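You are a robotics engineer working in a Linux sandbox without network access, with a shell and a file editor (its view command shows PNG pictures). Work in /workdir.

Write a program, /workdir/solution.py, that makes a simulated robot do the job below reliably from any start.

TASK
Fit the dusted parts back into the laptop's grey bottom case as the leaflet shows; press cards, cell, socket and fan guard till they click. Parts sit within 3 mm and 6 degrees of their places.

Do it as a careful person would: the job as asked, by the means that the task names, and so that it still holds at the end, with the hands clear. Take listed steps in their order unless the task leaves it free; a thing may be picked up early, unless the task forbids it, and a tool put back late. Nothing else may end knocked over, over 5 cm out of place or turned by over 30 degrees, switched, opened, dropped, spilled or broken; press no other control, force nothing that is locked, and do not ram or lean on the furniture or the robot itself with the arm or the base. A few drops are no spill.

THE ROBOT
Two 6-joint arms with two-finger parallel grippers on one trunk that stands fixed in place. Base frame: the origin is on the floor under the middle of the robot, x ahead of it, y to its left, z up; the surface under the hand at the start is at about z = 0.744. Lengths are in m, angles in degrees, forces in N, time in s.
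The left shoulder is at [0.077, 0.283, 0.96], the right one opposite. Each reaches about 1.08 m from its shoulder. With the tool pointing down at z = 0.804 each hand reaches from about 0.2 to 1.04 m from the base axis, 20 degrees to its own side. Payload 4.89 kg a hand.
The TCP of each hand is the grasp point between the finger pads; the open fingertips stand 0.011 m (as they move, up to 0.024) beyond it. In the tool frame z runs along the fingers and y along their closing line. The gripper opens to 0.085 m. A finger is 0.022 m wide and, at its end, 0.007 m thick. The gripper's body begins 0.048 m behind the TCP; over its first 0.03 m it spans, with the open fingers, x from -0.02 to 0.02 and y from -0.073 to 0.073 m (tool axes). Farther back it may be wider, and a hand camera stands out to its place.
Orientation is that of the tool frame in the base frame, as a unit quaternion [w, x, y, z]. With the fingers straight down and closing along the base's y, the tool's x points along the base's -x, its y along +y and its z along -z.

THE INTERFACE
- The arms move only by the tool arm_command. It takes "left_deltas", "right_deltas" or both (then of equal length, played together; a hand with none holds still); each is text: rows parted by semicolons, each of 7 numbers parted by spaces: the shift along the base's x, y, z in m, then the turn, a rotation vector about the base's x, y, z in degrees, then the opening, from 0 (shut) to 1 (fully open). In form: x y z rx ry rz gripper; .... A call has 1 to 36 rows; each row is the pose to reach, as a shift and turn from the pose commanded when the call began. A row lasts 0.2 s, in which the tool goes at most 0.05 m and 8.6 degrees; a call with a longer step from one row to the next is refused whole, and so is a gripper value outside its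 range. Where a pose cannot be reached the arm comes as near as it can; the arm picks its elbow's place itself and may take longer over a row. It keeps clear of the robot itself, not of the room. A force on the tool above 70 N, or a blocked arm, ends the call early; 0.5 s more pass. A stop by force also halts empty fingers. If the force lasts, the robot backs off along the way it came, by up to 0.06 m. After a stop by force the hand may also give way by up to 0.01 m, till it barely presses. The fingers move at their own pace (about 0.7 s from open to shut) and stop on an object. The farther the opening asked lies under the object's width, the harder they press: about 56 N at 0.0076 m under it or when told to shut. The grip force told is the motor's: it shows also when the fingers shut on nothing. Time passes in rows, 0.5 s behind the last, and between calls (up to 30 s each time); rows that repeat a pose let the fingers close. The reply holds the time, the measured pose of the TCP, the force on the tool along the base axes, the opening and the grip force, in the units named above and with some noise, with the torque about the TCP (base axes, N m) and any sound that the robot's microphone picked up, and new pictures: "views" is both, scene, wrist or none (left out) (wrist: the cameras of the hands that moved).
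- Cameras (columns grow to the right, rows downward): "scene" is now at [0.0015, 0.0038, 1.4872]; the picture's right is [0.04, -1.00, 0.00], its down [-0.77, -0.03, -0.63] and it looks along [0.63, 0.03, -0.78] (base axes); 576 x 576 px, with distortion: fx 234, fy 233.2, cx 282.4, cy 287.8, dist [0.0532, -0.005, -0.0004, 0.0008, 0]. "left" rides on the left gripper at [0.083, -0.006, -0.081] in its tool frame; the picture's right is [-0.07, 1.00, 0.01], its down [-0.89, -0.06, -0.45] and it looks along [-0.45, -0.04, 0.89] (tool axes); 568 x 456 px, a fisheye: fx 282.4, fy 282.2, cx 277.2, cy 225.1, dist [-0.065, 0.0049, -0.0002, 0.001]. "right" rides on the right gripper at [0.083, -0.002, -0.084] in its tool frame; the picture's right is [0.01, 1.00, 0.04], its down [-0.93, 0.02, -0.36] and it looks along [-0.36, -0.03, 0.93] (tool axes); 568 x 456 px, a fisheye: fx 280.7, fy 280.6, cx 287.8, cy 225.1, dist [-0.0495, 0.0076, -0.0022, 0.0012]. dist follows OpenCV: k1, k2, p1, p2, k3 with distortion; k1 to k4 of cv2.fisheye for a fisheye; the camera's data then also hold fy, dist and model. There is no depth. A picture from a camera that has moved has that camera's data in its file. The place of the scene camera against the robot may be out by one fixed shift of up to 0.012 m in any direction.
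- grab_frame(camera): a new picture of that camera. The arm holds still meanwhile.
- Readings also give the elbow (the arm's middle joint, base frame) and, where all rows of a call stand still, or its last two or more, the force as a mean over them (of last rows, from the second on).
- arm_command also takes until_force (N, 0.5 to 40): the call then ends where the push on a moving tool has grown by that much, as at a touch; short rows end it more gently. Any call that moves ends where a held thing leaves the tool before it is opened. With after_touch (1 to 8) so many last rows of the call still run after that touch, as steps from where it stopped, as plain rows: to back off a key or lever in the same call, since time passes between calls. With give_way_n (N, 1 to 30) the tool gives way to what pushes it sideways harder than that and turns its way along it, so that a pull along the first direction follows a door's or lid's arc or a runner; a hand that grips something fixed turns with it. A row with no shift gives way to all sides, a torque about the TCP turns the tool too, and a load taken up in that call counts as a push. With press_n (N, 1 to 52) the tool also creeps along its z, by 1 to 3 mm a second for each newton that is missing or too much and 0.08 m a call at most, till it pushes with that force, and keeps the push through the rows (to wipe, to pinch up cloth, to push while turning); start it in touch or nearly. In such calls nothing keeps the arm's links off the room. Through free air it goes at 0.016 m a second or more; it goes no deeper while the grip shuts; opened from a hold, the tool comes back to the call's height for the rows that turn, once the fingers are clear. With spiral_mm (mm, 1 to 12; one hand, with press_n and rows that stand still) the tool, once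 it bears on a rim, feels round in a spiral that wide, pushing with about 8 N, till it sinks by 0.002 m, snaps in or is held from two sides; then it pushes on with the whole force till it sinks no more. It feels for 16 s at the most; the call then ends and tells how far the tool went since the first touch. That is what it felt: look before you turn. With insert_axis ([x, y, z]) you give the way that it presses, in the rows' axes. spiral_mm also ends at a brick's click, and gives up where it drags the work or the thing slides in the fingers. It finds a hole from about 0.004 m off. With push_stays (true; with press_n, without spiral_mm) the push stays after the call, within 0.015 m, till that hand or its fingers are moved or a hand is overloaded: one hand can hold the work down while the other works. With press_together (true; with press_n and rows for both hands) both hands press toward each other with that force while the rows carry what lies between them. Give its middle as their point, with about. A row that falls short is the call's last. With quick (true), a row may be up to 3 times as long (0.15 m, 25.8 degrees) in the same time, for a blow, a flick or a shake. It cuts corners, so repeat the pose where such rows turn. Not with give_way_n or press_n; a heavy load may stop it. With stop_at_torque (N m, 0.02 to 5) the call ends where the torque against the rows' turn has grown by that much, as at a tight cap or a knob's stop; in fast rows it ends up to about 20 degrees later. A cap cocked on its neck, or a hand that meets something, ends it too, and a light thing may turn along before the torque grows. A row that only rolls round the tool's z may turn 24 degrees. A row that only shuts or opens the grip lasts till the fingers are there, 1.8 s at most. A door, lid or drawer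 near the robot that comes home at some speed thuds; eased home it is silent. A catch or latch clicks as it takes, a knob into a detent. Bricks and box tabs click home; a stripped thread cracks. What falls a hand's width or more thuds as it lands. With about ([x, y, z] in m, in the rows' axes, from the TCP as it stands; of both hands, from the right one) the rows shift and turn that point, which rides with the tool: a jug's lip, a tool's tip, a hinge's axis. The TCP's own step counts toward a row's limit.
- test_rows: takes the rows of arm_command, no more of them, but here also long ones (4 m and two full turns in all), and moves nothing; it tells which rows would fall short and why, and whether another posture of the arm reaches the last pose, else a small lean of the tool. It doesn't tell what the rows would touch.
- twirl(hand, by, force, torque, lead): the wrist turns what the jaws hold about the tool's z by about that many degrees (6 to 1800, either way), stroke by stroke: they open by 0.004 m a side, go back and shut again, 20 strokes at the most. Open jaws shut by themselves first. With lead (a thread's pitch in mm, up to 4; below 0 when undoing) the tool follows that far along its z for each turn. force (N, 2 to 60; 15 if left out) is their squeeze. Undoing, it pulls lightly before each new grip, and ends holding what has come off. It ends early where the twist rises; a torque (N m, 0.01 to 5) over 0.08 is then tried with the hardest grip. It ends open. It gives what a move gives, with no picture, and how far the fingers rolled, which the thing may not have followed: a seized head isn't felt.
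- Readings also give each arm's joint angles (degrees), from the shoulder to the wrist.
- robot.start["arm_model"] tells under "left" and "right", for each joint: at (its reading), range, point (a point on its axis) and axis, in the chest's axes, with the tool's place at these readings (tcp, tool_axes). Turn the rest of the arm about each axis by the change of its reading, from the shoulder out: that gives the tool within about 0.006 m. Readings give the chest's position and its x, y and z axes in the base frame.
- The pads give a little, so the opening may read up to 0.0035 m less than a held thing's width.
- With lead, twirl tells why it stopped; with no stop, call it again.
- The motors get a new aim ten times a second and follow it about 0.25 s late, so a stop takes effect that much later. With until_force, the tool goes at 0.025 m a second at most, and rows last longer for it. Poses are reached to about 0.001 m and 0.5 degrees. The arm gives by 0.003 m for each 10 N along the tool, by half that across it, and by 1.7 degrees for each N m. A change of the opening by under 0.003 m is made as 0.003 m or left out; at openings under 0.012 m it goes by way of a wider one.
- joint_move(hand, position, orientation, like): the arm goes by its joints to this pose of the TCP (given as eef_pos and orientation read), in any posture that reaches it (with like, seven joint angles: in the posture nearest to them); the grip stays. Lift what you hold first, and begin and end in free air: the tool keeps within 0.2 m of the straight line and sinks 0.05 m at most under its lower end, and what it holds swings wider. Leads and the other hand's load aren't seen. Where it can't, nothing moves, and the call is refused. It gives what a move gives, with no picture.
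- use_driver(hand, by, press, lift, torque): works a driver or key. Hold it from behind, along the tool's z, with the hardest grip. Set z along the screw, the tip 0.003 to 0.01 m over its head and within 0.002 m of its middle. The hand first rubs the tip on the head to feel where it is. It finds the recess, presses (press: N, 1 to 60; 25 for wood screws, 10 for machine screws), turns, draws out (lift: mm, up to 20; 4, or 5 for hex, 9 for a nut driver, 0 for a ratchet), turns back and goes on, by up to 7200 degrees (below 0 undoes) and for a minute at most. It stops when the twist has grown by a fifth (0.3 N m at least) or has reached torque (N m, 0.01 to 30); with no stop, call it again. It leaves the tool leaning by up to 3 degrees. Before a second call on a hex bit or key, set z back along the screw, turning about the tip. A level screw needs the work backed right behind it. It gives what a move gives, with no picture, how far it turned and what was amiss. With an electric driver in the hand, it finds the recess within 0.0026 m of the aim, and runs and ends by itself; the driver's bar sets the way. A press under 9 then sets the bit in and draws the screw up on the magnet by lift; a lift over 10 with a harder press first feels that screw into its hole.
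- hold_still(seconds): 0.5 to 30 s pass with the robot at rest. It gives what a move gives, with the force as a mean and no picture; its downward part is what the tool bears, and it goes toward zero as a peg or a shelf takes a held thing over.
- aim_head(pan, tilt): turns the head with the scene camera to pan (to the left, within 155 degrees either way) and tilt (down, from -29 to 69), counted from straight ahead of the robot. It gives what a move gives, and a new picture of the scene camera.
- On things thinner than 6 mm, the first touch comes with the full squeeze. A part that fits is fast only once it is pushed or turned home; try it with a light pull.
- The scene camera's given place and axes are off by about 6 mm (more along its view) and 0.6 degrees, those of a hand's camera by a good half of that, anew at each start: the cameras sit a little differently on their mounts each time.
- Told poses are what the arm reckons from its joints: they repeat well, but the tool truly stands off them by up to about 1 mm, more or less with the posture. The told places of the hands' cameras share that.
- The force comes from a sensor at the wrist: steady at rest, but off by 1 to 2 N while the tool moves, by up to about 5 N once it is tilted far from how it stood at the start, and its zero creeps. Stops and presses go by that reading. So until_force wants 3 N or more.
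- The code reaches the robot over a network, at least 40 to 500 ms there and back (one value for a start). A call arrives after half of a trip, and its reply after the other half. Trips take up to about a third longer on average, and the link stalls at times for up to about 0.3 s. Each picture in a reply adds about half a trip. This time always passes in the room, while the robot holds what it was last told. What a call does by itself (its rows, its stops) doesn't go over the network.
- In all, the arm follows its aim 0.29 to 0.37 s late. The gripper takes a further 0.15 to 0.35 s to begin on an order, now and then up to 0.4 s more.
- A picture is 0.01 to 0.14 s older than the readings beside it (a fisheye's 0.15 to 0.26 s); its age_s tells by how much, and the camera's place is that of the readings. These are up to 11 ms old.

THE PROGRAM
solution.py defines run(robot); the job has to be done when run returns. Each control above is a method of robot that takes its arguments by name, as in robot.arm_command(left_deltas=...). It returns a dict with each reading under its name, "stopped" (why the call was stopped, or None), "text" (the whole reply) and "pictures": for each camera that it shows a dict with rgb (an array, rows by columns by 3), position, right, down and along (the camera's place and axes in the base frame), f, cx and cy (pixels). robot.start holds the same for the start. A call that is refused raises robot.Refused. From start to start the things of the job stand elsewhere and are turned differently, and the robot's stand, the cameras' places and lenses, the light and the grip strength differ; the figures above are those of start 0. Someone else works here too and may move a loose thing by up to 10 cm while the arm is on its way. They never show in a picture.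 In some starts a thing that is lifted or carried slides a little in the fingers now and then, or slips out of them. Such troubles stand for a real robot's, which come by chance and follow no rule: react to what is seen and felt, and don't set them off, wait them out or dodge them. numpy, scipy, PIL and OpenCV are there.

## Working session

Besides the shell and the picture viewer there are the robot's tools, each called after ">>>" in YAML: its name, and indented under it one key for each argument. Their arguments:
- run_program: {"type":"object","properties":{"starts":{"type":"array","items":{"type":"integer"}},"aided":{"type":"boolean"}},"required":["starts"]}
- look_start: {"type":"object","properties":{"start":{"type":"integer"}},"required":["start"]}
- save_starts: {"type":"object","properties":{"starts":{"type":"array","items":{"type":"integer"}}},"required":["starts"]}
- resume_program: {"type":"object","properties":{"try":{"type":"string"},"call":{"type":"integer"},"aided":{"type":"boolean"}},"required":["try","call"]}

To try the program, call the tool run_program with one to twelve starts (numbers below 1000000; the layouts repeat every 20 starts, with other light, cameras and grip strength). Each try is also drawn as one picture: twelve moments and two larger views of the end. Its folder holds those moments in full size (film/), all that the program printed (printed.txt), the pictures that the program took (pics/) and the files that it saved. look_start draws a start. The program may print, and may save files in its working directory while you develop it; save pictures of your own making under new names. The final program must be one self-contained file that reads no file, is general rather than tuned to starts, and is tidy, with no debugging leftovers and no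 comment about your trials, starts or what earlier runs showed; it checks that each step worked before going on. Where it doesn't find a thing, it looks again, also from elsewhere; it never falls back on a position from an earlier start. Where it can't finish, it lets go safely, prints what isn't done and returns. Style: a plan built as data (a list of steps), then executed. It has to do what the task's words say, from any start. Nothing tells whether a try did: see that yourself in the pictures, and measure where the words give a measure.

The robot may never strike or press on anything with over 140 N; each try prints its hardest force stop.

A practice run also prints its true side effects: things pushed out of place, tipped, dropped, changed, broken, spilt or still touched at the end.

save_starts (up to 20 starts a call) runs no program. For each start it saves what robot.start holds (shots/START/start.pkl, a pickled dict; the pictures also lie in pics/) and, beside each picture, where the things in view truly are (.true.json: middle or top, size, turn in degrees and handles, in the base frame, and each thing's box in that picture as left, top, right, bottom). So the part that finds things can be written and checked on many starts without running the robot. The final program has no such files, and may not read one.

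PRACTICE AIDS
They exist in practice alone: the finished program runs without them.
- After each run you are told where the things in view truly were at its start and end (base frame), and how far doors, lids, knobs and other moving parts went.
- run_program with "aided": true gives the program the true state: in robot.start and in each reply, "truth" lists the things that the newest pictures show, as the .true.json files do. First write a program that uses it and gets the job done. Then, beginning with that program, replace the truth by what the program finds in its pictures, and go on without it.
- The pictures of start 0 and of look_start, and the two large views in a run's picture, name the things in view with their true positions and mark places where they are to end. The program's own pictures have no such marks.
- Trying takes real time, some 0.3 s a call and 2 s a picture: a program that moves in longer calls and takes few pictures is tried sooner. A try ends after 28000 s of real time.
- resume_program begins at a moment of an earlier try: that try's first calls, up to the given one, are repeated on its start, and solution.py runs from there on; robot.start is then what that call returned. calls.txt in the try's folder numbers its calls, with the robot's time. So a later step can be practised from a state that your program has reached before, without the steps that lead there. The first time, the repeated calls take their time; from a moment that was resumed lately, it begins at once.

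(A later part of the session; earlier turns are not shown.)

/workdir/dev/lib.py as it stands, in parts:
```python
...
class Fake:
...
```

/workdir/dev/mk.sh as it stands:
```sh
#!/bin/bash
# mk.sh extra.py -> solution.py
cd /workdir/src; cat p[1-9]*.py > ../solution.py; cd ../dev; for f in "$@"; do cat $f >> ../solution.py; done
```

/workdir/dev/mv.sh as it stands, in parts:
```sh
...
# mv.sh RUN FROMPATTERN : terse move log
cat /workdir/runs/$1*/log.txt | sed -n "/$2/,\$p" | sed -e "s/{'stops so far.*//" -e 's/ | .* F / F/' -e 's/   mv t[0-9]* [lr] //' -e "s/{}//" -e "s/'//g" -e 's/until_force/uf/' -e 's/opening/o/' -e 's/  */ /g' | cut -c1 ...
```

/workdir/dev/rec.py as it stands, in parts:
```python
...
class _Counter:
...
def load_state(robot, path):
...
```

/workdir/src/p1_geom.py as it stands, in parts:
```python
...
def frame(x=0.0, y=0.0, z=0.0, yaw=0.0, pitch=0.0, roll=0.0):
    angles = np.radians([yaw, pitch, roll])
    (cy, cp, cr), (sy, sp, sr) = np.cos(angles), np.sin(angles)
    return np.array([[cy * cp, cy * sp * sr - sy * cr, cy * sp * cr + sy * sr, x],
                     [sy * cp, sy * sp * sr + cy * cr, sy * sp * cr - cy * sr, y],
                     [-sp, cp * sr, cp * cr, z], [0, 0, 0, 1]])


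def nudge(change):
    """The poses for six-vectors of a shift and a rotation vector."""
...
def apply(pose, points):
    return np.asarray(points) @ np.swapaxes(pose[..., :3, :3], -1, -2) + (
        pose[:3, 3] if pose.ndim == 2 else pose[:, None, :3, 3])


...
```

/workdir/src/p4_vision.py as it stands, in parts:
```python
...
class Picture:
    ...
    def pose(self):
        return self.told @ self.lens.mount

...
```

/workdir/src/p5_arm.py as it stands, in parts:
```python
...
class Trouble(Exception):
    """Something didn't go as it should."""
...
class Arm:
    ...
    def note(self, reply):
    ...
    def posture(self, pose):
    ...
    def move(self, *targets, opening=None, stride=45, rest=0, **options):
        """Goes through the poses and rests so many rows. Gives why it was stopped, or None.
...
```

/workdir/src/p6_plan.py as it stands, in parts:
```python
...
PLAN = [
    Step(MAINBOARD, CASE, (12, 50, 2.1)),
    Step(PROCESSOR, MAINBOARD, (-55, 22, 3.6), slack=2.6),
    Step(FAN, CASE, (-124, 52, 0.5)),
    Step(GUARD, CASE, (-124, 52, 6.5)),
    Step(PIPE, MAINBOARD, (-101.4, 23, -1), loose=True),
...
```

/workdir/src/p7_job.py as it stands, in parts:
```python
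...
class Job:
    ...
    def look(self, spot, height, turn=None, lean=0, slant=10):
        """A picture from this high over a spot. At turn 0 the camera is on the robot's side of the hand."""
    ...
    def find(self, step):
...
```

>>> run_program:
  starts: [63,66,76,79,77,72,60,78]
  aided: true

```text
start 63: the program ran to its end; ended at 2363 s after 1117 calls; force stops 5, the hardest at 663 N; side effects: lap tray was pushed out of place; picture: runs/034_start63/film.png
truly, at the start (base frame, m): dusted mainboard middle [0.764, 0.004, 0.767], turned 84.0 degrees; laptop processor middle [0.655, -0.051, 0.756], turned -105.0 degrees; copper heat pipe middle [0.773, 0.12, 0.753], turned -90.0 degrees; laptop fan middle [0.701, 0.191, 0.751], turned -85.0 degrees; laptop battery middle [0.875, -0.516, 0.752], turned 85.0 degrees; laptop disk middle [0.793, -0.472, 0.76], turned 89.0 degrees; laptop speaker middle [0.709, -0.419, 0.752], turned 127.0 degrees; laptop speaker middle [0.677, -0.563, 0.752], turned 3.0 degrees; port board middle [0.766, -0.592, 0.758], turned 25.0 degrees; steel fan guard middle [0.687, 0.078, 0.756], turned 79.0 degrees; laptop memory card middle [0.658, -0.137, 0.756], turned 119.0 degrees; laptop memory card middle [0.654, -0.235, 0.756], turned 78.0 degrees; wireless card middle [0.642, -0.311, 0.756], turned -85.0 degrees; flash card middle [0.639, -0.377, 0.756], turned -75.0 degrees; clock cell middle [0.664, 0.008, 0.756], turned 82.0 degrees; charging socket middle [0.648, -0.531, 0.752], turned 94.0 degrees
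truly, at the end (base frame, m): dusted mainboard middle [1.003, -0.273, 0.766], turned -102.0 degrees; laptop processor middle [1.037, -0.225, 0.765], turned -102.0 degrees; copper heat pipe middle [1.049, -0.179, 0.765], turned -103.0 degrees; laptop fan middle [1.015, -0.129, 0.764], turned -107.0 degrees; laptop battery middle [0.928, -0.189, 0.762], turned -98.0 degrees; laptop disk middle [0.884, -0.342, 0.763], turned -103.0 degrees; laptop speaker middle [1.0, -0.222, 0.772], turned -56.0 degrees; laptop speaker middle [0.718, -0.31, 0.752], turned -94.0 degrees; port board middle [0.95, -0.397, 0.765], turned -102.0 degrees; steel fan guard middle [1.015, -0.129, 0.768], turned 73.0 degrees; laptop memory card middle [0.975, -0.29, 0.763], turned -103.0 degrees; laptop memory card middle [1.03, -0.302, 0.765], turned -103.0 degrees; wireless card middle [0.988, -0.196, 0.763], turned -102.0 degrees; flash card middle [0.963, -0.345, 0.763], turned -103.0 degrees; clock cell middle [0.948, -0.223, 0.756], turned -31.0 degrees; blue plug middle [0.582, -0.69, 0.745], turned -38.0 degrees
FAILED cell
FAILED speaker
FAILED speaker

start 66: the program ran to its end; ended at 1684 s after 851 calls; force stops 1, the hardest at 70 N; side effects: none; picture: runs/034_start66/film.png
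truly, at the start (base frame, m): dusted mainboard middle [0.689, 0.214, 0.761], turned -83.0 degrees; laptop processor middle [0.671, 0.092, 0.751], turned 90.0 degrees; copper heat pipe middle [0.772, 0.215, 0.745], turned -85.0 degrees; laptop fan middle [0.771, 0.355, 0.746], turned -15.0 degrees; laptop battery middle [0.978, -0.301, 0.748], turned 92.0 degrees; laptop disk middle [0.872, -0.288, 0.755], turned -35.0 degrees; laptop speaker middle [0.764, -0.324, 0.747], turned -22.0 degrees; laptop speaker middle [0.794, -0.392, 0.747], turned -97.0 degrees; port board middle [0.868, -0.387, 0.754], turned 39.0 degrees; laptop memory card middle [0.684, 0.019, 0.751], turned 109.0 degrees; laptop memory card middle [0.689, -0.083, 0.751], turned -77.0 degrees; wireless card middle [0.705, -0.164, 0.751], turned -86.0 degrees; flash card middle [0.708, -0.219, 0.751], turned -86.0 degrees; charging socket middle [0.742, -0.359, 0.747], turned -97.0 degrees; blue plug middle [0.724, -0.566, 0.74], turned 22.0 degrees; yellow plug middle [0.805, -0.532, 0.742], turned 63.0 degrees
truly, at the end (base frame, m): dusted mainboard middle [0.91, -0.027, 0.756], turned -83.0 degrees; laptop processor middle [0.925, 0.03, 0.754], turned -83.0 degrees; copper heat pipe middle [0.92, 0.077, 0.754], turned -83.0 degrees; laptop fan middle [0.895, 0.108, 0.751], turned -83.0 degrees; laptop battery middle [0.804, 0.026, 0.753], turned -83.0 degrees; laptop disk middle [0.822, -0.132, 0.756], turned -83.0 degrees; laptop speaker middle [0.774, -0.145, 0.752], turned 97.0 degrees; laptop speaker middle [0.749, 0.078, 0.752], turned -83.0 degrees; port board middle [0.911, -0.152, 0.753], turned -83.0 degrees; steel fan guard middle [0.895, 0.108, 0.755], turned -173.0 degrees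; laptop memory card middle [0.945, -0.045, 0.754], turned -83.0 degrees; laptop memory card middle [0.889, -0.052, 0.754], turned -83.0 degrees; wireless card middle [0.87, 0.041, 0.754], turned -83.0 degrees; flash card middle [0.896, -0.108, 0.754], turned -83.0 degrees; clock cell middle [0.957, -0.101, 0.753], turned -178.0 degrees; blue plug middle [0.724, -0.566, 0.74], turned 22.0 degrees

start 76: the program ran to its end; ended at 1638 s after 925 calls; force stops 0; side effects: none; picture: runs/034_start76/film.png
truly, at the start (base frame, m): dusted mainboard middle [0.682, 0.264, 0.758], turned -84.0 degrees; laptop processor middle [0.619, 0.126, 0.747], turned 103.0 degrees; copper heat pipe middle [0.708, 0.319, 0.744], turned 89.0 degrees; laptop fan middle [0.621, 0.342, 0.742], turned -7.0 degrees; laptop battery middle [0.937, -0.282, 0.743], turned 93.0 degrees; laptop disk middle [0.815, -0.274, 0.75], turned 36.0 degrees; laptop speaker middle [0.686, -0.252, 0.742], turned -155.0 degrees; laptop speaker middle [0.707, -0.342, 0.742], turned 96.0 degrees; port board middle [0.848, -0.357, 0.749], turned -125.0 degrees; steel fan guard middle [0.63, 0.259, 0.746], turned -84.0 degrees; laptop memory card middle [0.635, 0.049, 0.746], turned 123.0 degrees; laptop memory card middle [0.643, -0.052, 0.746], turned -97.0 degrees; wireless card middle [0.659, -0.137, 0.746], turned 109.0 degrees; flash card middle [0.662, -0.199, 0.746], turned -82.0 degrees; clock cell middle [0.616, 0.189, 0.746], turned -85.0 degrees; charging socket middle [0.621, -0.292, 0.737], turned 145.0 degrees
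truly, at the end (base frame, m): dusted mainboard middle [0.864, 0.001, 0.751], turned -83.0 degrees; laptop processor middle [0.879, 0.058, 0.749], turned -83.0 degrees; copper heat pipe middle [0.874, 0.106, 0.749], turned -83.0 degrees; laptop fan middle [0.849, 0.135, 0.747], turned -83.0 degrees; laptop battery middle [0.757, 0.054, 0.748], turned -83.0 degrees; laptop disk middle [0.775, -0.104, 0.751], turned -83.0 degrees; laptop speaker middle [0.727, -0.116, 0.747], turned -83.0 degrees; laptop speaker middle [0.703, 0.106, 0.747], turned 97.0 degrees; port board middle [0.864, -0.125, 0.748], turned -83.0 degrees; steel fan guard middle [0.849, 0.135, 0.75], turned -83.0 degrees; laptop memory card middle [0.898, -0.017, 0.749], turned -83.0 degrees; laptop memory card middle [0.843, -0.024, 0.749], turned -83.0 degrees; wireless card middle [0.823, 0.068, 0.749], turned -83.0 degrees; flash card middle [0.85, -0.081, 0.749], turned -83.0 degrees; clock cell middle [0.681, 0.105, 0.745], turned -143.0 degrees; charging socket middle [0.921, -0.122, 0.748], turned -84.0 degrees
FAILED cell

start 79: the program ran to its end; ended at 1334 s after 777 calls; force stops 0; side effects: none; picture: runs/034_start79/film.png
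truly, at the start (base frame, m): dusted mainboard middle [0.954, 0.226, 0.768], turned -98.0 degrees; laptop processor middle [0.646, 0.071, 0.763], turned -113.0 degrees; copper heat pipe middle [0.779, 0.208, 0.759], turned 73.0 degrees; laptop fan middle [0.704, 0.303, 0.758], turned -174.0 degrees; laptop battery middle [0.846, -0.396, 0.759], turned 91.0 degrees; laptop disk middle [0.749, -0.322, 0.766], turned 104.0 degrees; laptop speaker middle [0.67, -0.317, 0.758], turned -135.0 degrees; laptop speaker middle [0.636, -0.428, 0.758], turned -20.0 degrees; port board middle [0.726, -0.439, 0.765], turned 176.0 degrees; steel fan guard middle [0.683, 0.205, 0.762], turned 92.0 degrees; laptop memory card middle [0.634, -0.009, 0.762], turned -96.0 degrees; laptop memory card middle [0.63, -0.103, 0.762], turned -123.0 degrees; wireless card middle [0.614, -0.186, 0.762], turned -90.0 degrees; flash card middle [0.614, -0.242, 0.762], turned -120.0 degrees; clock cell middle [0.656, 0.131, 0.762], turned -93.0 degrees; charging socket middle [0.579, -0.425, 0.759], turned 69.0 degrees
truly, at the end (base frame, m): dusted mainboard middle [0.851, -0.105, 0.767], turned -97.0 degrees; laptop processor middle [0.88, -0.053, 0.765], turned -97.0 degrees; copper heat pipe middle [0.887, -0.006, 0.765], turned -98.0 degrees; laptop fan middle [0.87, 0.03, 0.763], turned -97.0 degrees; laptop battery middle [0.76, -0.026, 0.764], turned -97.0 degrees; laptop disk middle [0.741, -0.185, 0.767], turned -97.0 degrees; laptop speaker middle [0.691, -0.185, 0.763], turned -97.0 degrees; laptop speaker middle [0.72, 0.037, 0.763], turned 83.0 degrees; port board middle [0.822, -0.226, 0.764], turned -97.0 degrees; steel fan guard middle [0.87, 0.03, 0.766], turned 83.0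 degrees; laptop memory card middle [0.88, -0.13, 0.765], turned -97.0 degrees; laptop memory card middle [0.825, -0.124, 0.765], turned -97.0 degrees; wireless card middle [0.828, -0.029, 0.765], turned -97.0 degrees; flash card middle [0.818, -0.18, 0.765], turned -97.0 degrees; clock cell middle [0.878, -0.188, 0.764], turned -73.0 degrees; blue plug middle [0.549, -0.648, 0.751], turned 40.0 degrees

start 77: the program ran to its end; ended at 1827 s after 924 calls; force stops 0; side effects: none; picture: runs/034_start77/film.png
truly, at the start (base frame, m): dusted mainboard middle [0.768, 0.314, 0.774], turned 36.0 degrees; laptop processor middle [0.645, 0.128, 0.762], turned -80.0 degrees; copper heat pipe middle [0.756, 0.3, 0.759], turned -91.0 degrees; laptop fan middle [0.676, 0.372, 0.757], turned 15.0 degrees; laptop battery middle [0.881, -0.334, 0.759], turned 83.0 degrees; laptop disk middle [0.791, -0.251, 0.766], turned 13.0 degrees; laptop speaker middle [0.619, -0.349, 0.758], turned -92.0 degrees; laptop speaker middle [0.691, -0.268, 0.758], turned -99.0 degrees; port board middle [0.787, -0.384, 0.765], turned -91.0 degrees; steel fan guard middle [0.667, 0.268, 0.762], turned 91.0 degrees; laptop memory card middle [0.643, 0.052, 0.762], turned -94.0 degrees; laptop memory card middle [0.64, -0.046, 0.762], turned 90.0 degrees; wireless card middle [0.638, -0.125, 0.762], turned 78.0 degrees; flash card middle [0.641, -0.19, 0.762], turned -87.0 degrees; clock cell middle [0.648, 0.19, 0.762], turned 90.0 degrees; charging socket middle [0.665, -0.356, 0.758], turned 121.0 degrees
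truly, at the end (base frame, m): dusted mainboard middle [0.865, -0.028, 0.767], turned -91.0 degrees; laptop processor middle [0.888, 0.026, 0.765], turned -91.0 degrees; copper heat pipe middle [0.89, 0.074, 0.765], turned -91.0 degrees; laptop fan middle [0.87, 0.108, 0.762], turned -91.0 degrees; laptop battery middle [0.768, 0.041, 0.764], turned -91.0 degrees; laptop disk middle [0.764, -0.119, 0.767], turned -91.0 degrees; laptop speaker middle [0.722, 0.1, 0.763], turned 89.0 degrees; laptop speaker middle [0.715, -0.125, 0.763], turned -91.0 degrees; port board middle [0.848, -0.152, 0.764], turned -91.0 degrees; steel fan guard middle [0.87, 0.108, 0.766], turned 179.0 degrees; laptop memory card middle [0.897, -0.051, 0.765], turned -91.0 degrees; laptop memory card middle [0.841, -0.05, 0.765], turned -91.0 degrees; wireless card middle [0.835, 0.044, 0.765], turned -92.0 degrees; flash card middle [0.839, -0.107, 0.765], turned -91.0 degrees; clock cell middle [0.9, -0.108, 0.764], turned 179.0 degrees; blue plug middle [0.63, -0.497, 0.751], turned -5.0 degrees

start 72: the program ran to its end; ended at 1602 s after 901 calls; force stops 0; side effects: none; picture: runs/034_start72/film.png
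truly, at the start (base frame, m): dusted mainboard middle [0.616, 0.376, 0.761], turned 29.0 degrees; laptop processor middle [0.593, 0.2, 0.751], turned 84.0 degrees; copper heat pipe middle [0.676, 0.392, 0.748], turned 95.0 degrees; laptop fan middle [0.589, 0.42, 0.746], turned 35.0 degrees; laptop battery middle [0.881, -0.202, 0.747], turned 96.0 degrees; laptop disk middle [0.776, -0.204, 0.754], turned -72.0 degrees; laptop speaker middle [0.636, -0.301, 0.746], turned 178.0 degrees; laptop speaker middle [0.685, -0.218, 0.746], turned 176.0 degrees; port board middle [0.794, -0.296, 0.754], turned -85.0 degrees; steel fan guard middle [0.601, 0.334, 0.751], turned -85.0 degrees; laptop memory card middle [0.602, 0.122, 0.751], turned 102.0 degrees; laptop memory card middle [0.614, 0.015, 0.751], turned 74.0 degrees; wireless card middle [0.619, -0.057, 0.751], turned -63.0 degrees; flash card middle [0.631, -0.12, 0.751], turned -66.0 degrees; clock cell middle [0.591, 0.256, 0.751], turned 92.0 degrees; charging socket middle [0.691, -0.279, 0.747], turned 34.0 degrees
truly, at the end (base frame, m): dusted mainboard middle [0.832, 0.067, 0.755], turned -85.0 degrees; laptop processor middle [0.849, 0.123, 0.754], turned -85.0 degrees; copper heat pipe middle [0.844, 0.171, 0.754], turned -84.0 degrees; laptop fan middle [0.821, 0.203, 0.751], turned -84.0 degrees; laptop battery middle [0.726, 0.124, 0.752], turned -85.0 degrees; laptop disk middle [0.74, -0.035, 0.755], turned -85.0 degrees; laptop speaker middle [0.674, 0.177, 0.751], turned 95.0 degrees; laptop speaker middle [0.692, -0.047, 0.751], turned 95.0 degrees; port board middle [0.829, -0.059, 0.753], turned -85.0 degrees; steel fan guard middle [0.821, 0.203, 0.755], turned -84.0 degrees;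 laptop memory card middle [0.866, 0.048, 0.753], turned -85.0 degrees; laptop memory card middle [0.81, 0.043, 0.753], turned -85.0 degrees; wireless card middle [0.793, 0.136, 0.753], turned -85.0 degrees; flash card middle [0.815, -0.014, 0.753], turned -85.0 degrees; clock cell middle [0.876, -0.008, 0.753], turned 122.0 degrees; charging socket middle [0.886, -0.057, 0.752], turned -86.0 degrees

start 60: the program ran to its end; ended at 1485 s after 786 calls; force stops 0; side effects: none; picture: runs/034_start60/film.png
truly, at the start (base frame, m): dusted mainboard middle [0.716, 0.294, 0.767], turned -172.0 degrees; laptop processor middle [0.631, 0.192, 0.76], turned 100.0 degrees; copper heat pipe middle [0.732, 0.393, 0.757], turned 87.0 degrees; laptop fan middle [0.648, 0.409, 0.755], turned 168.0 degrees; laptop battery middle [0.903, -0.225, 0.756], turned 92.0 degrees; laptop disk middle [0.818, -0.19, 0.763], turned 85.0 degrees; laptop speaker middle [0.724, -0.155, 0.755], turned -141.0 degrees; laptop speaker middle [0.663, -0.26, 0.755], turned -64.0 degrees; port board middle [0.815, -0.306, 0.762], turned -87.0 degrees; steel fan guard middle [0.644, 0.331, 0.759], turned 98.0 degrees; laptop memory card middle [0.641, 0.109, 0.759], turned 64.0 degrees; laptop memory card middle [0.645, 0.01, 0.759], turned 99.0 degrees; wireless card middle [0.644, -0.069, 0.759], turned 73.0 degrees; flash card middle [0.652, -0.127, 0.759], turned -93.0 degrees; charging socket middle [0.591, -0.009, 0.75], turned 18.0 degrees; blue work tray middle [0.771, 0.062, 0.753], turned -87.0 degrees
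truly, at the end (base frame, m): dusted mainboard middle [0.864, 0.056, 0.764], turned -87.0 degrees; laptop processor middle [0.883, 0.111, 0.762], turned -87.0 degrees; copper heat pipe middle [0.881, 0.159, 0.763], turned -86.0 degrees; laptop fan middle [0.857, 0.191, 0.76], turned -87.0 degrees; laptop battery middle [0.761, 0.115, 0.761], turned -87.0 degrees; laptop disk middle [0.77, -0.043, 0.764], turned -87.0 degrees; laptop speaker middle [0.721, -0.053, 0.76], turned -86.0 degrees; laptop speaker middle [0.71, 0.171, 0.76], turned -86.0 degrees; port board middle [0.857, -0.069, 0.761], turned -87.0 degrees; steel fan guard middle [0.857, 0.191, 0.763], turned 93.0 degrees; laptop memory card middle [0.897, 0.036, 0.762], turned -87.0 degrees; laptop memory card middle [0.841, 0.032, 0.762], turned -86.0 degrees; wireless card middle [0.828, 0.126, 0.762], turned -87.0 degrees; flash card middle [0.845, -0.025, 0.762], turned -87.0 degrees; clock cell middle [0.905, -0.021, 0.761], turned -146.0 degrees; charging socket middle [0.914, -0.07, 0.761], turned -87.0 degrees

start 78: the program ran to its end; ended at 2275 s after 1053 calls; force stops 0; side effects: none; picture: runs/034_start78/film.png
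truly, at the start (base frame, m): dusted mainboard middle [0.898, 0.206, 0.772], turned -8.0 degrees; laptop processor middle [0.646, 0.043, 0.763], turned 70.0 degrees; copper heat pipe middle [0.75, 0.212, 0.76], turned -91.0 degrees; laptop fan middle [0.671, 0.268, 0.758], turned -13.0 degrees; laptop battery middle [0.87, -0.414, 0.759], turned -81.0 degrees; laptop disk middle [0.772, -0.375, 0.766], turned 106.0 degrees; laptop speaker middle [0.673, -0.494, 0.758], turned 174.0 degrees; laptop speaker middle [0.69, -0.433, 0.758], turned 82.0 degrees; port board middle [0.781, -0.471, 0.766], turned -91.0 degrees; steel fan guard middle [0.659, 0.177, 0.763], turned -91.0 degrees; laptop memory card middle [0.642, -0.045, 0.763], turned -85.0 degrees; laptop memory card middle [0.635, -0.138, 0.763], turned -70.0 degrees; wireless card middle [0.639, -0.217, 0.763], turned -95.0 degrees; flash card middle [0.633, -0.284, 0.763], turned 91.0 degrees; clock cell middle [0.64, 0.103, 0.763], turned -107.0 degrees; charging socket middle [0.651, -0.406, 0.759], turned -142.0 degrees
truly, at the end (base frame, m): dusted mainboard middle [0.859, -0.115, 0.767], turned -91.0 degrees; laptop processor middle [0.883, -0.061, 0.766], turned -91.0 degrees; copper heat pipe middle [0.884, -0.013, 0.766], turned -90.0 degrees; laptop fan middle [0.865, 0.021, 0.763], turned -91.0 degrees; laptop battery middle [0.763, -0.046, 0.764], turned -91.0 degrees; laptop disk middle [0.757, -0.205, 0.767], turned -91.0 degrees; laptop speaker middle [0.716, 0.013, 0.763], turned -92.0 degrees; laptop speaker middle [0.748, -0.078, 0.778], turned 92.0 degrees; port board middle [0.843, -0.239, 0.765], turned -91.0 degrees; steel fan guard middle [0.865, 0.021, 0.767], turned -91.0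 degrees; laptop memory card middle [0.835, -0.136, 0.765], turned -91.0 degrees; laptop memory card middle [0.891, -0.138, 0.765], turned -91.0 degrees; wireless card middle [0.829, -0.042, 0.765], turned -91.0 degrees; flash card middle [0.834, -0.193, 0.765], turned -91.0 degrees; clock cell middle [0.895, -0.195, 0.765], turned -143.0 degrees; charging socket middle [0.9, -0.244, 0.764], turned -91.0 degrees
FAILED speaker
```

```bash
cd /workdir/dev; python lg.py 034_start63 cell speaker | cut -c1-900; grep -n "force on the" ../runs/034_start63/log.txt | sed -e "s/{'stops so far.*//" | cut -c1-250
```

```text
== 034_start63 13 fitted 2359 s
cell : see#118 82/34 @[-203 -173 3] tilt 4 r w20 stand4.7 pick#120(0.0 -0.5 1.0) **DROPPED** see#122 68/67 ..15 more.. see#171 49/48 t=1051 FAILED
speaker : see#245 80/77 @[282 -97 -4] r w56 **DROPPED** see#249 88/61 @speaker, on its side at [184 -83 -5] r w56 lean 20 slide -7 stand1.7 RELAY pick#253(0.4 -0.4 1.2)s59 ! the force on the tool passe **find  1 (right hand): the force on ** ! the arm was blocked (forear ! the force on the tool passe **find  1 (right hand): the force on ** ! the force on the tool passe **find  2 (right hand): the force on ** ! the force on the tool passe ! the force on the tool passe **find the arm didn't get there** see#255 84/80 see#258 67/62 see#260 72/68 @speaker, on its side at [195 69 -1] tilt 24 r w56 slide 4 RELAY pick#264(-0.3 0.9 -1.6) b3.2 **blocked** see#266 71/65 @speaker, on its side at [192 60 -4] tilt 19 r w56 lean -8 slide 7 RELAY **the fingers missed it** see#272 75/71 @speaker, on its side at [191 71 -6] tilt 9 r w10 lean -12 slide 4 RELAY pick#276(-1.1 -0.1 0.1) b7.9 **blocked** see#2
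speaker : see#282 22/22 see#284 75/32 @[381 -41 -3] r w56 **DROPPED** see#288 81/58 @[304 -38 -3] r w56 pick#290(-0.2 0.1 -1.0) seat#292(2.1 0.6 -0.0)s16 **the case isn't where it was** v29.2 see#294 72/72 see#297 72/72 see#299 76/74 @speaker, on its side at [191 60 -8] tilt 15 r w56 lean -16 slide 7 RELAY b1.7 **the fingers missed it** see#305 69/67 @speaker, on its side at [184 72 -8] tilt 21 r w56 lean 20 slide -7 stand1.7 RELAY **the fingers missed it** see#311 83/66 @speaker, on its side at [157 16 -7] tilt 48 r w56 lean -44 slide 7 RELAY pick#315(-0.1 0.2 0.1 r-0,-0,-2)s23 **it has been moved** see#317 79/79 @speaker, on its side at [176 59 -3] tilt 37 r w10 lean 4 RELAY pick#321(0.9 -2.1 -0.9 r0,-0,4)s44 **it has been moved** see#323 73/72 see#326 64/63 @speaker, on its side at [122 110 -5] tilt 7 r w10 RELAY pick#330(-1.4 -0.6 2.0)s48 b6.0 **blocked** see#332 82/74 @speaker, on i
790:   mv t1699 r {'opening': 85.0} z 885.1 err 142.45 -100.51 58.30 | -60.89 -58.13 -31.98 F [173.4 -94.8  60.9] w 32.6 g 0 stopped in row 1 (right hand): the force on the tool passed its limit at 663 N (the readings are from after the stop); the co
791: TROUBLE find stopped in row 1 (right hand): the force on the tool passed its limit at 663 N (the readings are from after the stop); the commanded pose is now the measured one
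794:   mv t1710 r {'opening': 85.0} z 977.2 err 37.48 -343.40 150.40 | -103.69 -31.58 3.55 F [13.6 -6.5 24.8] w 84.7 g 0 stopped in row 1 (right hand): the force on the tool passed its limit at 130 N (the readings are from after the stop); the comman
795: TROUBLE find stopped in row 1 (right hand): the force on the tool passed its limit at 130 N (the readings are from after the stop); the commanded pose is now the measured one
798:   mv t1716 r {'opening': 85.0} z 991.6 err 41.77 -369.22 164.80 | -101.12 -33.62 -0.68 F [12.3 -0.4 23.4] w 84.0 g 0 stopped in row 2 (right hand): the force on the tool passed its limit at 106 N (the readings are from after the stop); the comma
799: TROUBLE find stopped in row 2 (right hand): the force on the tool passed its limit at 106 N (the readings are from after the stop); the commanded pose is now the measured one
800:   mv t1717 r {'opening': 88.0} z 1126.2 err 18.10 -71.30 134.60 | 11.61 -7.22 -1.14 F [13.8 -6.2 62.3] w 76.2 g 0 stopped in row 1 (right hand): the force on the tool passed its limit at 289 N (the readings are from after the stop); the commande
801:   mv t1719 r {} z 1046.8 err -2.20 -28.30 -97.40 | 9.23 -2.25 -14.08 F [ 36.2 -37.1   6.5] w 73.3 g 0 stopped in row 1 (right hand): the force on the tool passed its limit at 196 N (the readings are from after the stop); the commanded pose is no
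```

```bash
cd /workdir/dev; python lg.py 034_start76 cell | cut -c1-900; python lg.py 034_start78 speaker | cut -c1-1500; python lg.py 034_start66 bad | cut -c1-500
```

```text
== 034_start76 15 fitted 1629 s
cell : see#146 71/35 @[-205 -174 2] tilt 10 l w20 lean -24 stand3.1 **DROPPED** see#150 61/32 ..15 more.. see#199 42/40 t=1043 FAILED
== 034_start78 15 fitted 2271 s
speaker : see#241 81/74 @[ 395 -128 -4] r w56 **DROPPED** see#245 81/69 @[186 -83 -4] r w56 slide -4 v0.2 chec#251(0.1 0.0 0.7) t=1768
speaker : see#253 73/34 @[ 333 -113 -5] r w56 pick#255(-0.6 -0.1 1.0) **DROPPED** see#257 73/72 @speaker, upside down at [101 -4 3] tilt 28 r w56 lean 20 slide -7 RELAY pick#259(-0.2 0.7 1.2) **the fingers missed it** see#261 80/79 @speaker, upside down at [105 -5 3] tilt 25 r w56 lean 36 slide -7 RELAY b43.3 see#265 76/60 @speaker, on its side at [-79 -97 -0] tilt 51 r w56 lean -12 slide 7 RELAY pick#269(-0.8 1.2 -1.0 r0,-1,-5)s39 **it has been moved** see#271 83/79 ..2 more.. see#278 72/68 @speaker, upside down at [-117 -80 4] tilt 16 r w56 lean 20 slide -7 RELAY pick#280(2.0 -0.3 0.1)s42 **it has been moved** see#282 65/65 see#285 73/62 @speaker, upside down at [-116 90 2] tilt 9 r w15 slide -7 RELAY pick#287(-2.0 0.2 -0.7) b7.0 **the fingers missed it** see#289 58/57 see#292 79/44 @speaker, on its side at [ 45 -99 1] tilt 54 r w56 lean -8 slide 7 RELAY pick#296(0.3 -0.4 0.0)s42 **it has been moved** see#298 47/47 ..2 more.. see#305 88/73 @speaker, on its side at [152 -69 -5] tilt 62 r w56 lean 52 slide -7 RELAY pick#309(0.4 -2.4 -0.4 r-0,-0,5)s49 b2.6 **the fingers missed it** see#311 67/66 @speaker, upside down at [152 -58 1] tilt 46 r w56 lean 28 slide -7 RELAY pick#313(0.4 0.3 -1.1)s56 **the fingers missed it** see#315 66/66 @speaker, upside down at [152 -43 1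] tilt 46 r w56 lean 28 slide -7 RELAY pick#317(0.7 -0.4 -1.5)s56 **the fingers missed it** t=2271 FAILED
== 034_start66 16 fitted 1658 s
fan : see#54 70/11 @[-385 -41 -4] l w54 pick#58(0.7 -0.1 -0.0 r-0,-0,-3)s3 **it has been moved** see#60 63/18 @[-354 -101 -4] l w54 **DROPPED** see#66 66/21 @[-79 9 9] tilt 6 l w54 v0.4 chec#74(0.3 0.1 0.0) t=447
memory  : see#118 68/36 @[ -61 -168 3] l w68 lean -28 slide 4 **DROPPED** see#122 63/41 @[ -49 -136 -4] l w68 lean -28 slide 4 b0.0 ! the force on the tool passe in_h#126(0.5 1.1 0.4) v0.8 snap@-1/3 t=771
socket : see#170 82/82 @[ 320 -157 -5] r w18 lean -8 **DROPPED** see#174 74/56 @socket, upside down at [228 -27 6] r w18 lean 24 slide -7 RELAY b31.1 see#178 81/69 @socket, on its left side at [-16 -57 1] r w18 lean 24 slide -7 stand1.5 RELAY b30.5 see#182 84/57 @[-13 -56 0] tilt 4 r w18 lean -8 seat#186(-0.8 -0.9 0.0)s55 v1.7 chec#188(0.5 0.4 1.8 r2,-1,0) snap@13/2 t=1256
battery : see#214 66/19 @[292 84 -5] r w54 **DROPPED** see#218 70/28 @[259 66 2] tilt 3 r w54 ** 6 (right hand): the held t** see#222 65/26 @[234 61 2] tilt 5 r w54 v0.7 chec#228(0.2 -0.0 0.6) t=1508
```

```bash
cd /workdir/dev; sed -n 781,793p ../runs/034_start63/log.txt | sed -e "s/{'stops so far.*//" | cut -c1-260; grep -m1 663 ../runs/034_start63/texts.txt | cut -c1-700; grep -B3 -m1 663 ../runs/034_start63/texts.txt | head -3 | cut -c1-500; cat > t28.py <<'E'
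from lib import *
A=Arm(Fake(3),'right');print({k:np.array(v) for k,v in A.robot.start['arm_model']['right'].items()})
E
python t28.py
```

```text
 CHOOSE r w56 lean 20 slide -7 stand1.7 RELAY
  fit pick speaker, on its side pics [253, 254] moved 0.37 -0.42 1.16 -0.64 0.18 -0.11 score 0.59 n 164
   mv t1680 r {} z 792.5 err 0.38 -0.16 -0.10 | -0.11 0.18 -0.10 F [ 0.3 -0.3  0.2] w 62.5 g 0  
   mv t1682 r {'until_force': 4} z 778.7 err 0.12 0.29 0.10 | -0.11 0.18 -0.10 F [ 0.3 -0.1  0. ] w 62.5 g 0  
   mv t1685 r {'opening': 49} z 779.0 err 0.00 -0.10 0.30 | 0.06 -0.02 0.58 F [-0.3 -0.2  0.3] w 55.9 g 43  
   mv t1687 r {'until_force': 15} z 793.1 err -0.20 0.20 -0.90 | 0.00 0.00 0.00 F [0.  0.  0.1] w 55.9 g 42  
   mv t1693 r {'until_force': 4} z 784.9 err -0.10 0.00 44.21 | 0.00 0.00 0.00 F [ 0.2 -2.9  3. ] w 55.9 g 43  
   mv t1695 r {'opening': 59.9} z 784.9 err 0.00 0.00 0.00 | 0.00 0.00 0.00 F [-0.2 -3.   3.3] w 59.6 g 0  
   mv t1697 r {} z 802.8 err -0.10 -0.30 -0.10 | 0.00 0.00 0.00 F [ 0.5 -2.3  2.5] w 59.6 g 0  
   mv t1699 r {'opening': 85.0} z 885.1 err 142.45 -100.51 58.30 | -60.89 -58.13 -31.98 F [173.4 -94.8  60.9] w 32.6 g 0 stopped in row 1 (right hand): the force on the tool passed its limit at 663 N (the readings are from after the stop); the commanded pose i
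 TROUBLE find stopped in row 1 (right hand): the force on the tool passed its limit at 663 N (the readings are from after the stop); the commanded pose is now the measured one
   mv t1705 r {'opening': 36.6} z 951.8 err 0.60 -259.00 66.70 | 5.18 -57.36 -3.96 F [ 33.5 -30.4  26. ] w 34.8 g 0 stopped in row 1 (right hand): the arm was blocked (forearm on something outside); the commanded pose is now the measured one {'the right forear
   mv t1707 r {} z 959.9 err -13.90 -20.00 -9.90 | -2.80 -2.86 -1.01 F [ 10.5 -10.7  12.1] w 35.9 g 0  {'the right forearm leant on something, up to 41 N': '', 'hardest press of base, trunk or arm so far': '453 N', 'stops so far': '2, the hardest at 663 N'}
{'opening': 85.0, 'rest': 3} ['time_s: 1699.2', "right joints allow a turn about the tool's z of: [140.0, -70.0]", 'the right forearm leant on something, up to 464 N', 'hardest press of base, trunk or arm so far: 453 N', 'stops so far: 1, the hardest at 663 N', 'stopped in row 1 (right hand): the force on the tool passed its limit at 663 N (the readings are from after the stop); the commanded pose is now the measured one']
{'stride': 1.3, 'until_force': 4} ['time_s: 1444.8', "right joints allow a turn about the tool's z of: [80.0, -260.0]", "stopped in row 11 (right hand): the force on the tool changed by as much as was asked; the commanded pose now lies on the row's line, as far along as the tool got"]
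{'stride': 1.3, 'until_force': 4} ['time_s: 1523.2', "right joints allow a turn about the tool's z of: [170.0, -170.0]", "stopped in row 11 (right hand): the force on the tool changed by as much as was asked; the commanded pose now lies on the row's line, as far along as the tool got"]
{'stride': 1.3, 'until_force': 4} ['time_s: 1602.5', "right joints allow a turn about the tool's z of: [70.0, -280.0]", "stopped in row 11 (right hand): the force on the tool changed by as much as was asked; the commanded pose now lies on the row's line, as far along as the tool got"]
{'at': array([-10.84,  -9.13,   0.  , 107.37,  98.23,  89.98, -10.84]), 'range': array([[-170.,  170.],
       [ -95.,  112.],
       [   0.,    0.],
       [   2.,  164.],
       [ -66.,  273.],
       [-170.,  170.],
       [-175.,  175.]]), 'point': array([[ 0.06, -0.42,  0.  ],
       [ 0.09, -0.28,  0.  ],
       [ 0.09, -0.28,  0.  ],
       [-0.  , -0.4 ,  0.42],
       [ 0.38, -0.47,  0.36],
       [ 0.4 , -0.35,  0.36],
       [ 0.5 , -0.37,  0.26]]), 'axis': array([[ 0.  ,  0.  ,  1.  ],
       [ 0.19,  0.98,  0.  ],
       [ 0.  ,  0.  ,  0.  ],
       [ 0.19,  0.98,  0.  ],
       [-0.19, -0.98,  0.  ],
       [-0.98,  0.19,  0.  ],
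       [-0.  ,  0.  , -1.  ]]), 'slides': array([False, False, False, False, False, False, False]), 'tcp': array([ 0.5 , -0.37,  0.12]), 'tool_axes': array([[-1., -0.,  0.],
       [-0.,  1.,  0.],
       [-0.,  0., -1.]])}
```

```bash
cd /workdir/dev; grep -E " 169[5-9]\.[0-9] s" ../runs/034_start63/calls.txt; cat > x.py <<'E'
def run(robot):
    job=load_state(_Counter(robot),'/workdir/runs/034_start63/state_13.pkl');arm=job.arm=job.arms[1];arm.note(robot.start)
    print(robot.start['right_joint angles'],np.array(arm.posture(arm.pose)),arm.pose[:3,2])
    class R:
        Refused=robot.Refused
        def arm_command(s,**k):
            for r in k['right_deltas'].split(';'):
                r=np.array(r.split(),float);T=frame(*r[:3]*1000+arm.pose[:3,3])@nudge([0,0,0,*r[3:6]]);T[:3,:3]=T[:3,:3]@arm.pose[:3,:3];p=arm.posture(T);h=np.radians(p.heading)
                print('%d/%d/%d'%(p.spare_length,p.roll,np.degrees(np.arcsin(T[:3,2]@(-np.sin(h),np.cos(h),0)))),end=' ')
            r=robot.test_rows(right_deltas=k['right_deltas']);print('\n',r);raise Trouble('x')
    arm.robot=R()
    try: job.look(apply(job.case,(-22,-57,6)),150,slant=3)
    except Trouble: pass
E
./mk.sh rec.py x.py
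```

```text
834 1695.4 s arm_command
835 1697.2 s arm_command
836 1699.2 s arm_command
```

>>> resume_program:
  try: "034_start63"
  call: 835
  aided: true

```text
start 63: the program ran to its end; ended at 1698 s after 1 calls; force stops 0; side effects: the hand isn't clear of lap speaker l; picture: runs/035_start63/film.png
truly, at the start (base frame, m): dusted mainboard middle [0.764, 0.004, 0.767], turned 84.0 degrees; laptop processor middle [0.655, -0.051, 0.756], turned -105.0 degrees; copper heat pipe middle [0.773, 0.12, 0.753], turned -90.0 degrees; laptop fan middle [0.701, 0.191, 0.751], turned -85.0 degrees; laptop battery middle [0.875, -0.516, 0.752], turned 85.0 degrees; laptop disk middle [0.793, -0.472, 0.76], turned 89.0 degrees; laptop speaker middle [0.709, -0.419, 0.752], turned 127.0 degrees; laptop speaker middle [0.677, -0.563, 0.752], turned 3.0 degrees; port board middle [0.766, -0.592, 0.758], turned 25.0 degrees; steel fan guard middle [0.687, 0.078, 0.756], turned 79.0 degrees; laptop memory card middle [0.658, -0.137, 0.756], turned 119.0 degrees; laptop memory card middle [0.654, -0.235, 0.756], turned 78.0 degrees; wireless card middle [0.642, -0.311, 0.756], turned -85.0 degrees; flash card middle [0.639, -0.377, 0.756], turned -75.0 degrees; clock cell middle [0.664, 0.008, 0.756], turned 82.0 degrees; charging socket middle [0.648, -0.531, 0.752], turned 94.0 degrees
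truly, at the end (base frame, m): dusted mainboard middle [0.873, -0.22, 0.761], turned -94.0 degrees; laptop processor middle [0.899, -0.166, 0.759], turned -94.0 degrees; copper heat pipe middle [0.902, -0.12, 0.759], turned -94.0 degrees; laptop fan middle [0.884, -0.085, 0.756], turned -94.0 degrees; laptop battery middle [0.778, -0.148, 0.757], turned -94.0 degrees; laptop disk middle [0.767, -0.306, 0.761], turned -94.0 degrees; laptop speaker middle [0.761, -0.177, 0.769], turned -150.0 degrees; laptop speaker middle [0.677, -0.563, 0.752], turned 3.0 degrees; port board middle [0.85, -0.344, 0.758], turned -94.0 degrees; steel fan guard middle [0.884, -0.085, 0.76], turned 86.0 degrees; laptop memory card middle [0.848, -0.241, 0.758], turned -94.0 degrees; laptop memory card middle [0.904, -0.244, 0.758], turned -94.0 degrees; wireless card middle [0.846, -0.146, 0.758], turned -93.0 degrees; flash card middle [0.844, -0.297, 0.758], turned -94.0 degrees; clock cell middle [0.822, -0.164, 0.758], turned 7.0 degrees; charging socket middle [0.907, -0.352, 0.757], turned -94.0 degrees
 172/100/0 172/100/0 172/100/0 172/100/0 172/100/0 
 {'stopped': None, 'text': 'every row is in reach', 'every row is in reach': '', 'truth': [{'name': 'dusted mainboard', 'centre': [0.873, -0.22, 0.761], 'size': [0.19, 0.11, 0.015], 'yaw': -94.0, 'tilt': 0, 'foot_top_z': [0.753, 0.768]}, {'name': 'laptop processor', 'centre': [0.899, -0.166, 0.759], 'size': [0.035, 0.035, 0.004], 'yaw': -94.0, 'tilt': 0, 'foot_top_z': [0.757, 0.761]}, {'name': 'copper heat pipe', 'centre': [0.902, -0.12, 0.759], 'size': [0.125, 0.064, 0.014], 'yaw': -94.0, 'tilt': 0, 'foot_top_z': [0.752, 0.766]}, {'name': 'laptop fan', 'centre': [0.884, -0.085, 0.756], 'size': [0.054, 0.054, 0.01], 'yaw': -94.0, 'tilt':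 0, 'foot_top_z': [0.751, 0.761]}, {'name': 'laptop battery', 'centre': [0.778, -0.148, 0.757], 'size': [0.2, 0.054, 0.012], 'yaw': -94.0, 'tilt': 0, 'foot_top_z': [0.751, 0.763]}, {'name': 'laptop disk', 'centre': [0.767, -0.306, 0.761], 'size': [0.1, 0.07, 0.019], 'yaw': -94.0, 'tilt': 0, 'foot_top_z': [0.751, 0.77]}, {'name': 'laptop speaker', 'centre': [0.761, -0.177, 0.769], 'size': [0.056, 0.016, 0.011], 'yaw': -150.0, 'tilt': 0, 'foot_top_z': [0.763, 0.774]}, {'name': 'laptop speaker', 'centre': [0.677, -0.563, 0.752], 'size': [0.056, 0.016, 0.011], 'yaw': 3.0, 'tilt': 0, 'foot_top_z': [0.746, 0.757]}, {'name': 'port board', 'centre': [0.85, -0.344, 0.758], 'size': [0.036, 0.062, 0.009], 'yaw': -94.0, 'tilt': 0, 'foot_top_z': [0.753, 0.762]}, {'name': 'steel fan guard', 'centre': [0.884, -0.085, 0.76], 'size': [0.058, 0.058, 0.005], 'yaw': 86.0, 'tilt': 0, 'foot_top_z': [0.757, 0.762]}, {'name': 'laptop memory card', 'centre': [0.848, -0.241, 0.758], 'size': [0.068, 0.03, 0.003], 'yaw': -94.0, 'tilt': 0, 'foot_top_z': [0.757, 0.76]}, {'name': 'laptop memory card', 'centre': [0.904, -0.244, 0.758], 'size': [0.068, 0.03, 0.003], 'yaw': -94.0, 'tilt': 0, 'foot_top_z': [0.757, 0.76]}, {'name': 'wireless card', 'centre': [0.846, -0.146, 0.758], 'size': [0.03, 0.027, 0.003], 'yaw': -93.0, 'tilt': 0, 'foot_top_z': [0.757, 0.76]}, {'name': 'flash card', 'centre': [0.844, -0.297, 0.758], 'size': [0.022, 0.042, 0.003], 'yaw': -94.0, 'tilt': 0, 'foot_top_z': [0.757, 0.76]}, {'name': 'clock cell', 'centre': [0.822, -0.164, 0.758], 'size': [0.02, 0.02, 0.003], 'yaw': 7.0, 'tilt': 144, 'foot_top_z': [0.749, 0.767]}, {'name': 'charging socket', 'centre': [0.907, -0.352, 0.757], 'size': [0.018, 0.014, 0.012], 'yaw': -94.0, 'tilt': 0, 'foot_top_z': [0.751, 0.763]}], 'pictures': {}}
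```

```bash
cd /workdir/dev; head -2 ../runs/035*/printed.txt | cut -c1-700
```

```text
[27.4, 58.5, 0.0, 75.7, 129.2, 156.2, -84.5] [170.91  27.38  84.55 908.89] [ 0.39 -0.83 -0.4 ]
170/84/-66 173/86/-60 174/88/-54 176/89/-48 176/91/-42 177/92/-36 177/93/-30 176/95/-24 176/96/-17 175/97/-11 173/99/-5 172/100/0 172/100/0 172/100/0 172/100/0 172/100/0 
```

```bash
cd /workdir/dev; cat > x.py <<'E'
def run(robot):
    job=load_state(_Counter(robot),'/workdir/runs/034_start63/state_13.pkl');arm=job.arm=job.arms[1];arm.note(robot.start)
    class R:
        Refused=robot.Refused
        def arm_command(s,**k):
            print(k['right_deltas'].split(';')[0])
            for r in k['right_deltas'].split(';'):
                r=np.array(r.split(),float);T=frame(*r[:3]*1000+arm.pose[:3,3])@nudge([0,0,0,*r[3:6]]);T[:3,:3]=T[:3,:3]@arm.pose[:3,:3];p=arm.posture(T);h=np.radians(p.heading)
                print('%d/%d/%d'%(p.spare_length,p.roll,np.degrees(np.arcsin(T[:3,2]@(-np.sin(h),np.cos(h),0)))),end=' ')
            r=robot.test_rows(right_deltas=k['right_deltas']);print('\n',r['text']);r=robot.arm_command(**k);print(r['stopped'],r['right_joint angles'],r['right_elbow'],r['time_s']);raise Trouble('x')
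    arm.robot=R();job.last_seen=frame(761,-177,764)
    try: job.find(PLAN[14])
    except Trouble: pass
E
./mk.sh rec.py x.py
```

```text
(no output)
```

>>> resume_program:
  try: "034_start63"
  call: 835

```text
start 63: the program ran to its end; ended at 1700 s after 2 calls; force stops 1, the hardest at 579 N; side effects: the hand isn't clear of lap battery; picture: runs/036_start63/film.png
truly, at the start (base frame, m): dusted mainboard middle [0.764, 0.004, 0.767], turned 84.0 degrees; laptop processor middle [0.655, -0.051, 0.756], turned -105.0 degrees; copper heat pipe middle [0.773, 0.12, 0.753], turned -90.0 degrees; laptop fan middle [0.701, 0.191, 0.751], turned -85.0 degrees; laptop battery middle [0.875, -0.516, 0.752], turned 85.0 degrees; laptop disk middle [0.793, -0.472, 0.76], turned 89.0 degrees; laptop speaker middle [0.709, -0.419, 0.752], turned 127.0 degrees; laptop speaker middle [0.677, -0.563, 0.752], turned 3.0 degrees; port board middle [0.766, -0.592, 0.758], turned 25.0 degrees; steel fan guard middle [0.687, 0.078, 0.756], turned 79.0 degrees; laptop memory card middle [0.658, -0.137, 0.756], turned 119.0 degrees; laptop memory card middle [0.654, -0.235, 0.756], turned 78.0 degrees; wireless card middle [0.642, -0.311, 0.756], turned -85.0 degrees; flash card middle [0.639, -0.377, 0.756], turned -75.0 degrees; clock cell middle [0.664, 0.008, 0.756], turned 82.0 degrees; charging socket middle [0.648, -0.531, 0.752], turned 94.0 degrees
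truly, at the end (base frame, m): dusted mainboard middle [0.927, -0.209, 0.761], turned -96.0 degrees; laptop processor middle [0.955, -0.157, 0.759], turned -96.0 degrees; laptop battery middle [0.836, -0.133, 0.757], turned -96.0 degrees; laptop disk middle [0.817, -0.292, 0.761], turned -96.0 degrees; laptop speaker middle [0.885, -0.137, 0.767], turned -146.0 degrees; laptop speaker middle [0.714, -0.548, 0.752], turned 2.0 degrees; port board middle [0.9, -0.333, 0.758], turned -95.0 degrees; steel fan guard middle [0.943, -0.075, 0.76], turned 84.0 degrees; laptop memory card middle [0.901, -0.229, 0.758], turned -96.0 degrees; laptop memory card middle [0.956, -0.235, 0.758], turned -97.0 degrees; wireless card middle [0.903, -0.134, 0.758], turned -96.0 degrees; flash card middle [0.895, -0.285, 0.758], turned -97.0 degrees; clock cell middle [0.875, -0.154, 0.758], turned -5.0 degrees; charging socket middle [0.955, -0.343, 0.757], turned -96.0 degrees; laptop bottom case middle [0.878, -0.193, 0.753], turned -96.0 degrees; blue work tray middle [0.836, -0.188, 0.749], turned -96.0 degrees
0.000000 0.000000 0.000000 0.000000 0.000000 0.000000 1.000000
170/84/-66 173/86/-60 175/88/-54 177/89/-48 178/91/-42 179/92/-36 180/93/-30 180/94/-24 180/96/-17 180/97/-11 179/99/-5 178/100/0 178/100/0 178/100/0 178/100/0 178/100/0 
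 every row is in reach
stopped in row 1 (right hand): the force on the tool passed its limit at 579 N (the readings are from after the stop); the commanded pose is now the measured one [21.5, 62.0, 0.0, 66.7, 159.6, 165.7, -73.6] [0.4069, -0.2752, 1.16] 1699.8
```

```bash
cd /workdir/dev; cat > x.py <<'E'
def run(robot):
    job=load_state(_Counter(robot),'/workdir/runs/034_start63/state_13.pkl');arm=job.arm=job.arms[1];arm.note(robot.start);got=[]
    class R:
        Refused=robot.Refused
        def arm_command(s,**k): got.append(k['right_deltas'].split(';'));raise Trouble('x')
    arm.robot=R();job.last_seen=frame(761,-177,764)
    try: job.find(PLAN[14])
    except Trouble: pass
    arm.robot=robot;home=arm.pose;t=robot.start['time_s']
    def tell(n,r):
        nonlocal t
        print(n,str(r['stopped'])[:20],r['right_joint angles'],'%.1f'%(r['time_s']-t));t=r['time_s'];arm.note(r);return r['stopped']
    for n in (1,2,3,5,8,12,16):
        if tell(n,robot.arm_command(right_deltas=';'.join(got[0][:n]))): return
        arm.move(home)
        if tell('back',arm.reply): return
E
./mk.sh rec.py x.py
```

```text
(no output)
```

>>> resume_program:
  try: "034_start63"
  call: 835

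```text
start 63: the program ran to its end; ended at 1702 s after 1 calls; force stops 1, the hardest at 663 N; side effects: lap tray was pushed out of place; picture: runs/037_start63/film.png
truly, at the start (base frame, m): dusted mainboard middle [0.764, 0.004, 0.767], turned 84.0 degrees; laptop processor middle [0.655, -0.051, 0.756], turned -105.0 degrees; copper heat pipe middle [0.773, 0.12, 0.753], turned -90.0 degrees; laptop fan middle [0.701, 0.191, 0.751], turned -85.0 degrees; laptop battery middle [0.875, -0.516, 0.752], turned 85.0 degrees; laptop disk middle [0.793, -0.472, 0.76], turned 89.0 degrees; laptop speaker middle [0.709, -0.419, 0.752], turned 127.0 degrees; laptop speaker middle [0.677, -0.563, 0.752], turned 3.0 degrees; port board middle [0.766, -0.592, 0.758], turned 25.0 degrees; steel fan guard middle [0.687, 0.078, 0.756], turned 79.0 degrees; laptop memory card middle [0.658, -0.137, 0.756], turned 119.0 degrees; laptop memory card middle [0.654, -0.235, 0.756], turned 78.0 degrees; wireless card middle [0.642, -0.311, 0.756], turned -85.0 degrees; flash card middle [0.639, -0.377, 0.756], turned -75.0 degrees; clock cell middle [0.664, 0.008, 0.756], turned 82.0 degrees; charging socket middle [0.648, -0.531, 0.752], turned 94.0 degrees
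truly, at the end (base frame, m): dusted mainboard middle [0.983, -0.217, 0.773], turned -102.0 degrees; laptop battery middle [0.927, -0.132, 0.771], turned -84.0 degrees; laptop disk middle [0.875, -0.292, 0.763], turned -99.0 degrees; laptop speaker middle [0.752, -0.542, 0.752], turned 2.0 degrees; port board middle [0.937, -0.341, 0.767], turned -98.0 degrees; laptop memory card middle [0.956, -0.234, 0.768], turned -102.0 degrees; laptop memory card middle [1.01, -0.245, 0.775], turned -102.0 degrees; flash card middle [0.944, -0.29, 0.768], turned -102.0 degrees; charging socket middle [1.011, -0.349, 0.767], turned -99.0 degrees; laptop bottom case middle [0.941, -0.195, 0.758], turned -99.0 degrees; blue work tray middle [0.871, -0.181, 0.749], turned -94.0 degrees; laptop leaflet middle [1.162, -0.139, 0.873], turned -99.0 degrees
1 stopped in row 1 (ri [21.0, 70.2, 0.0, 54.0, 147.4, 172.3, -74.8] 2.0
```

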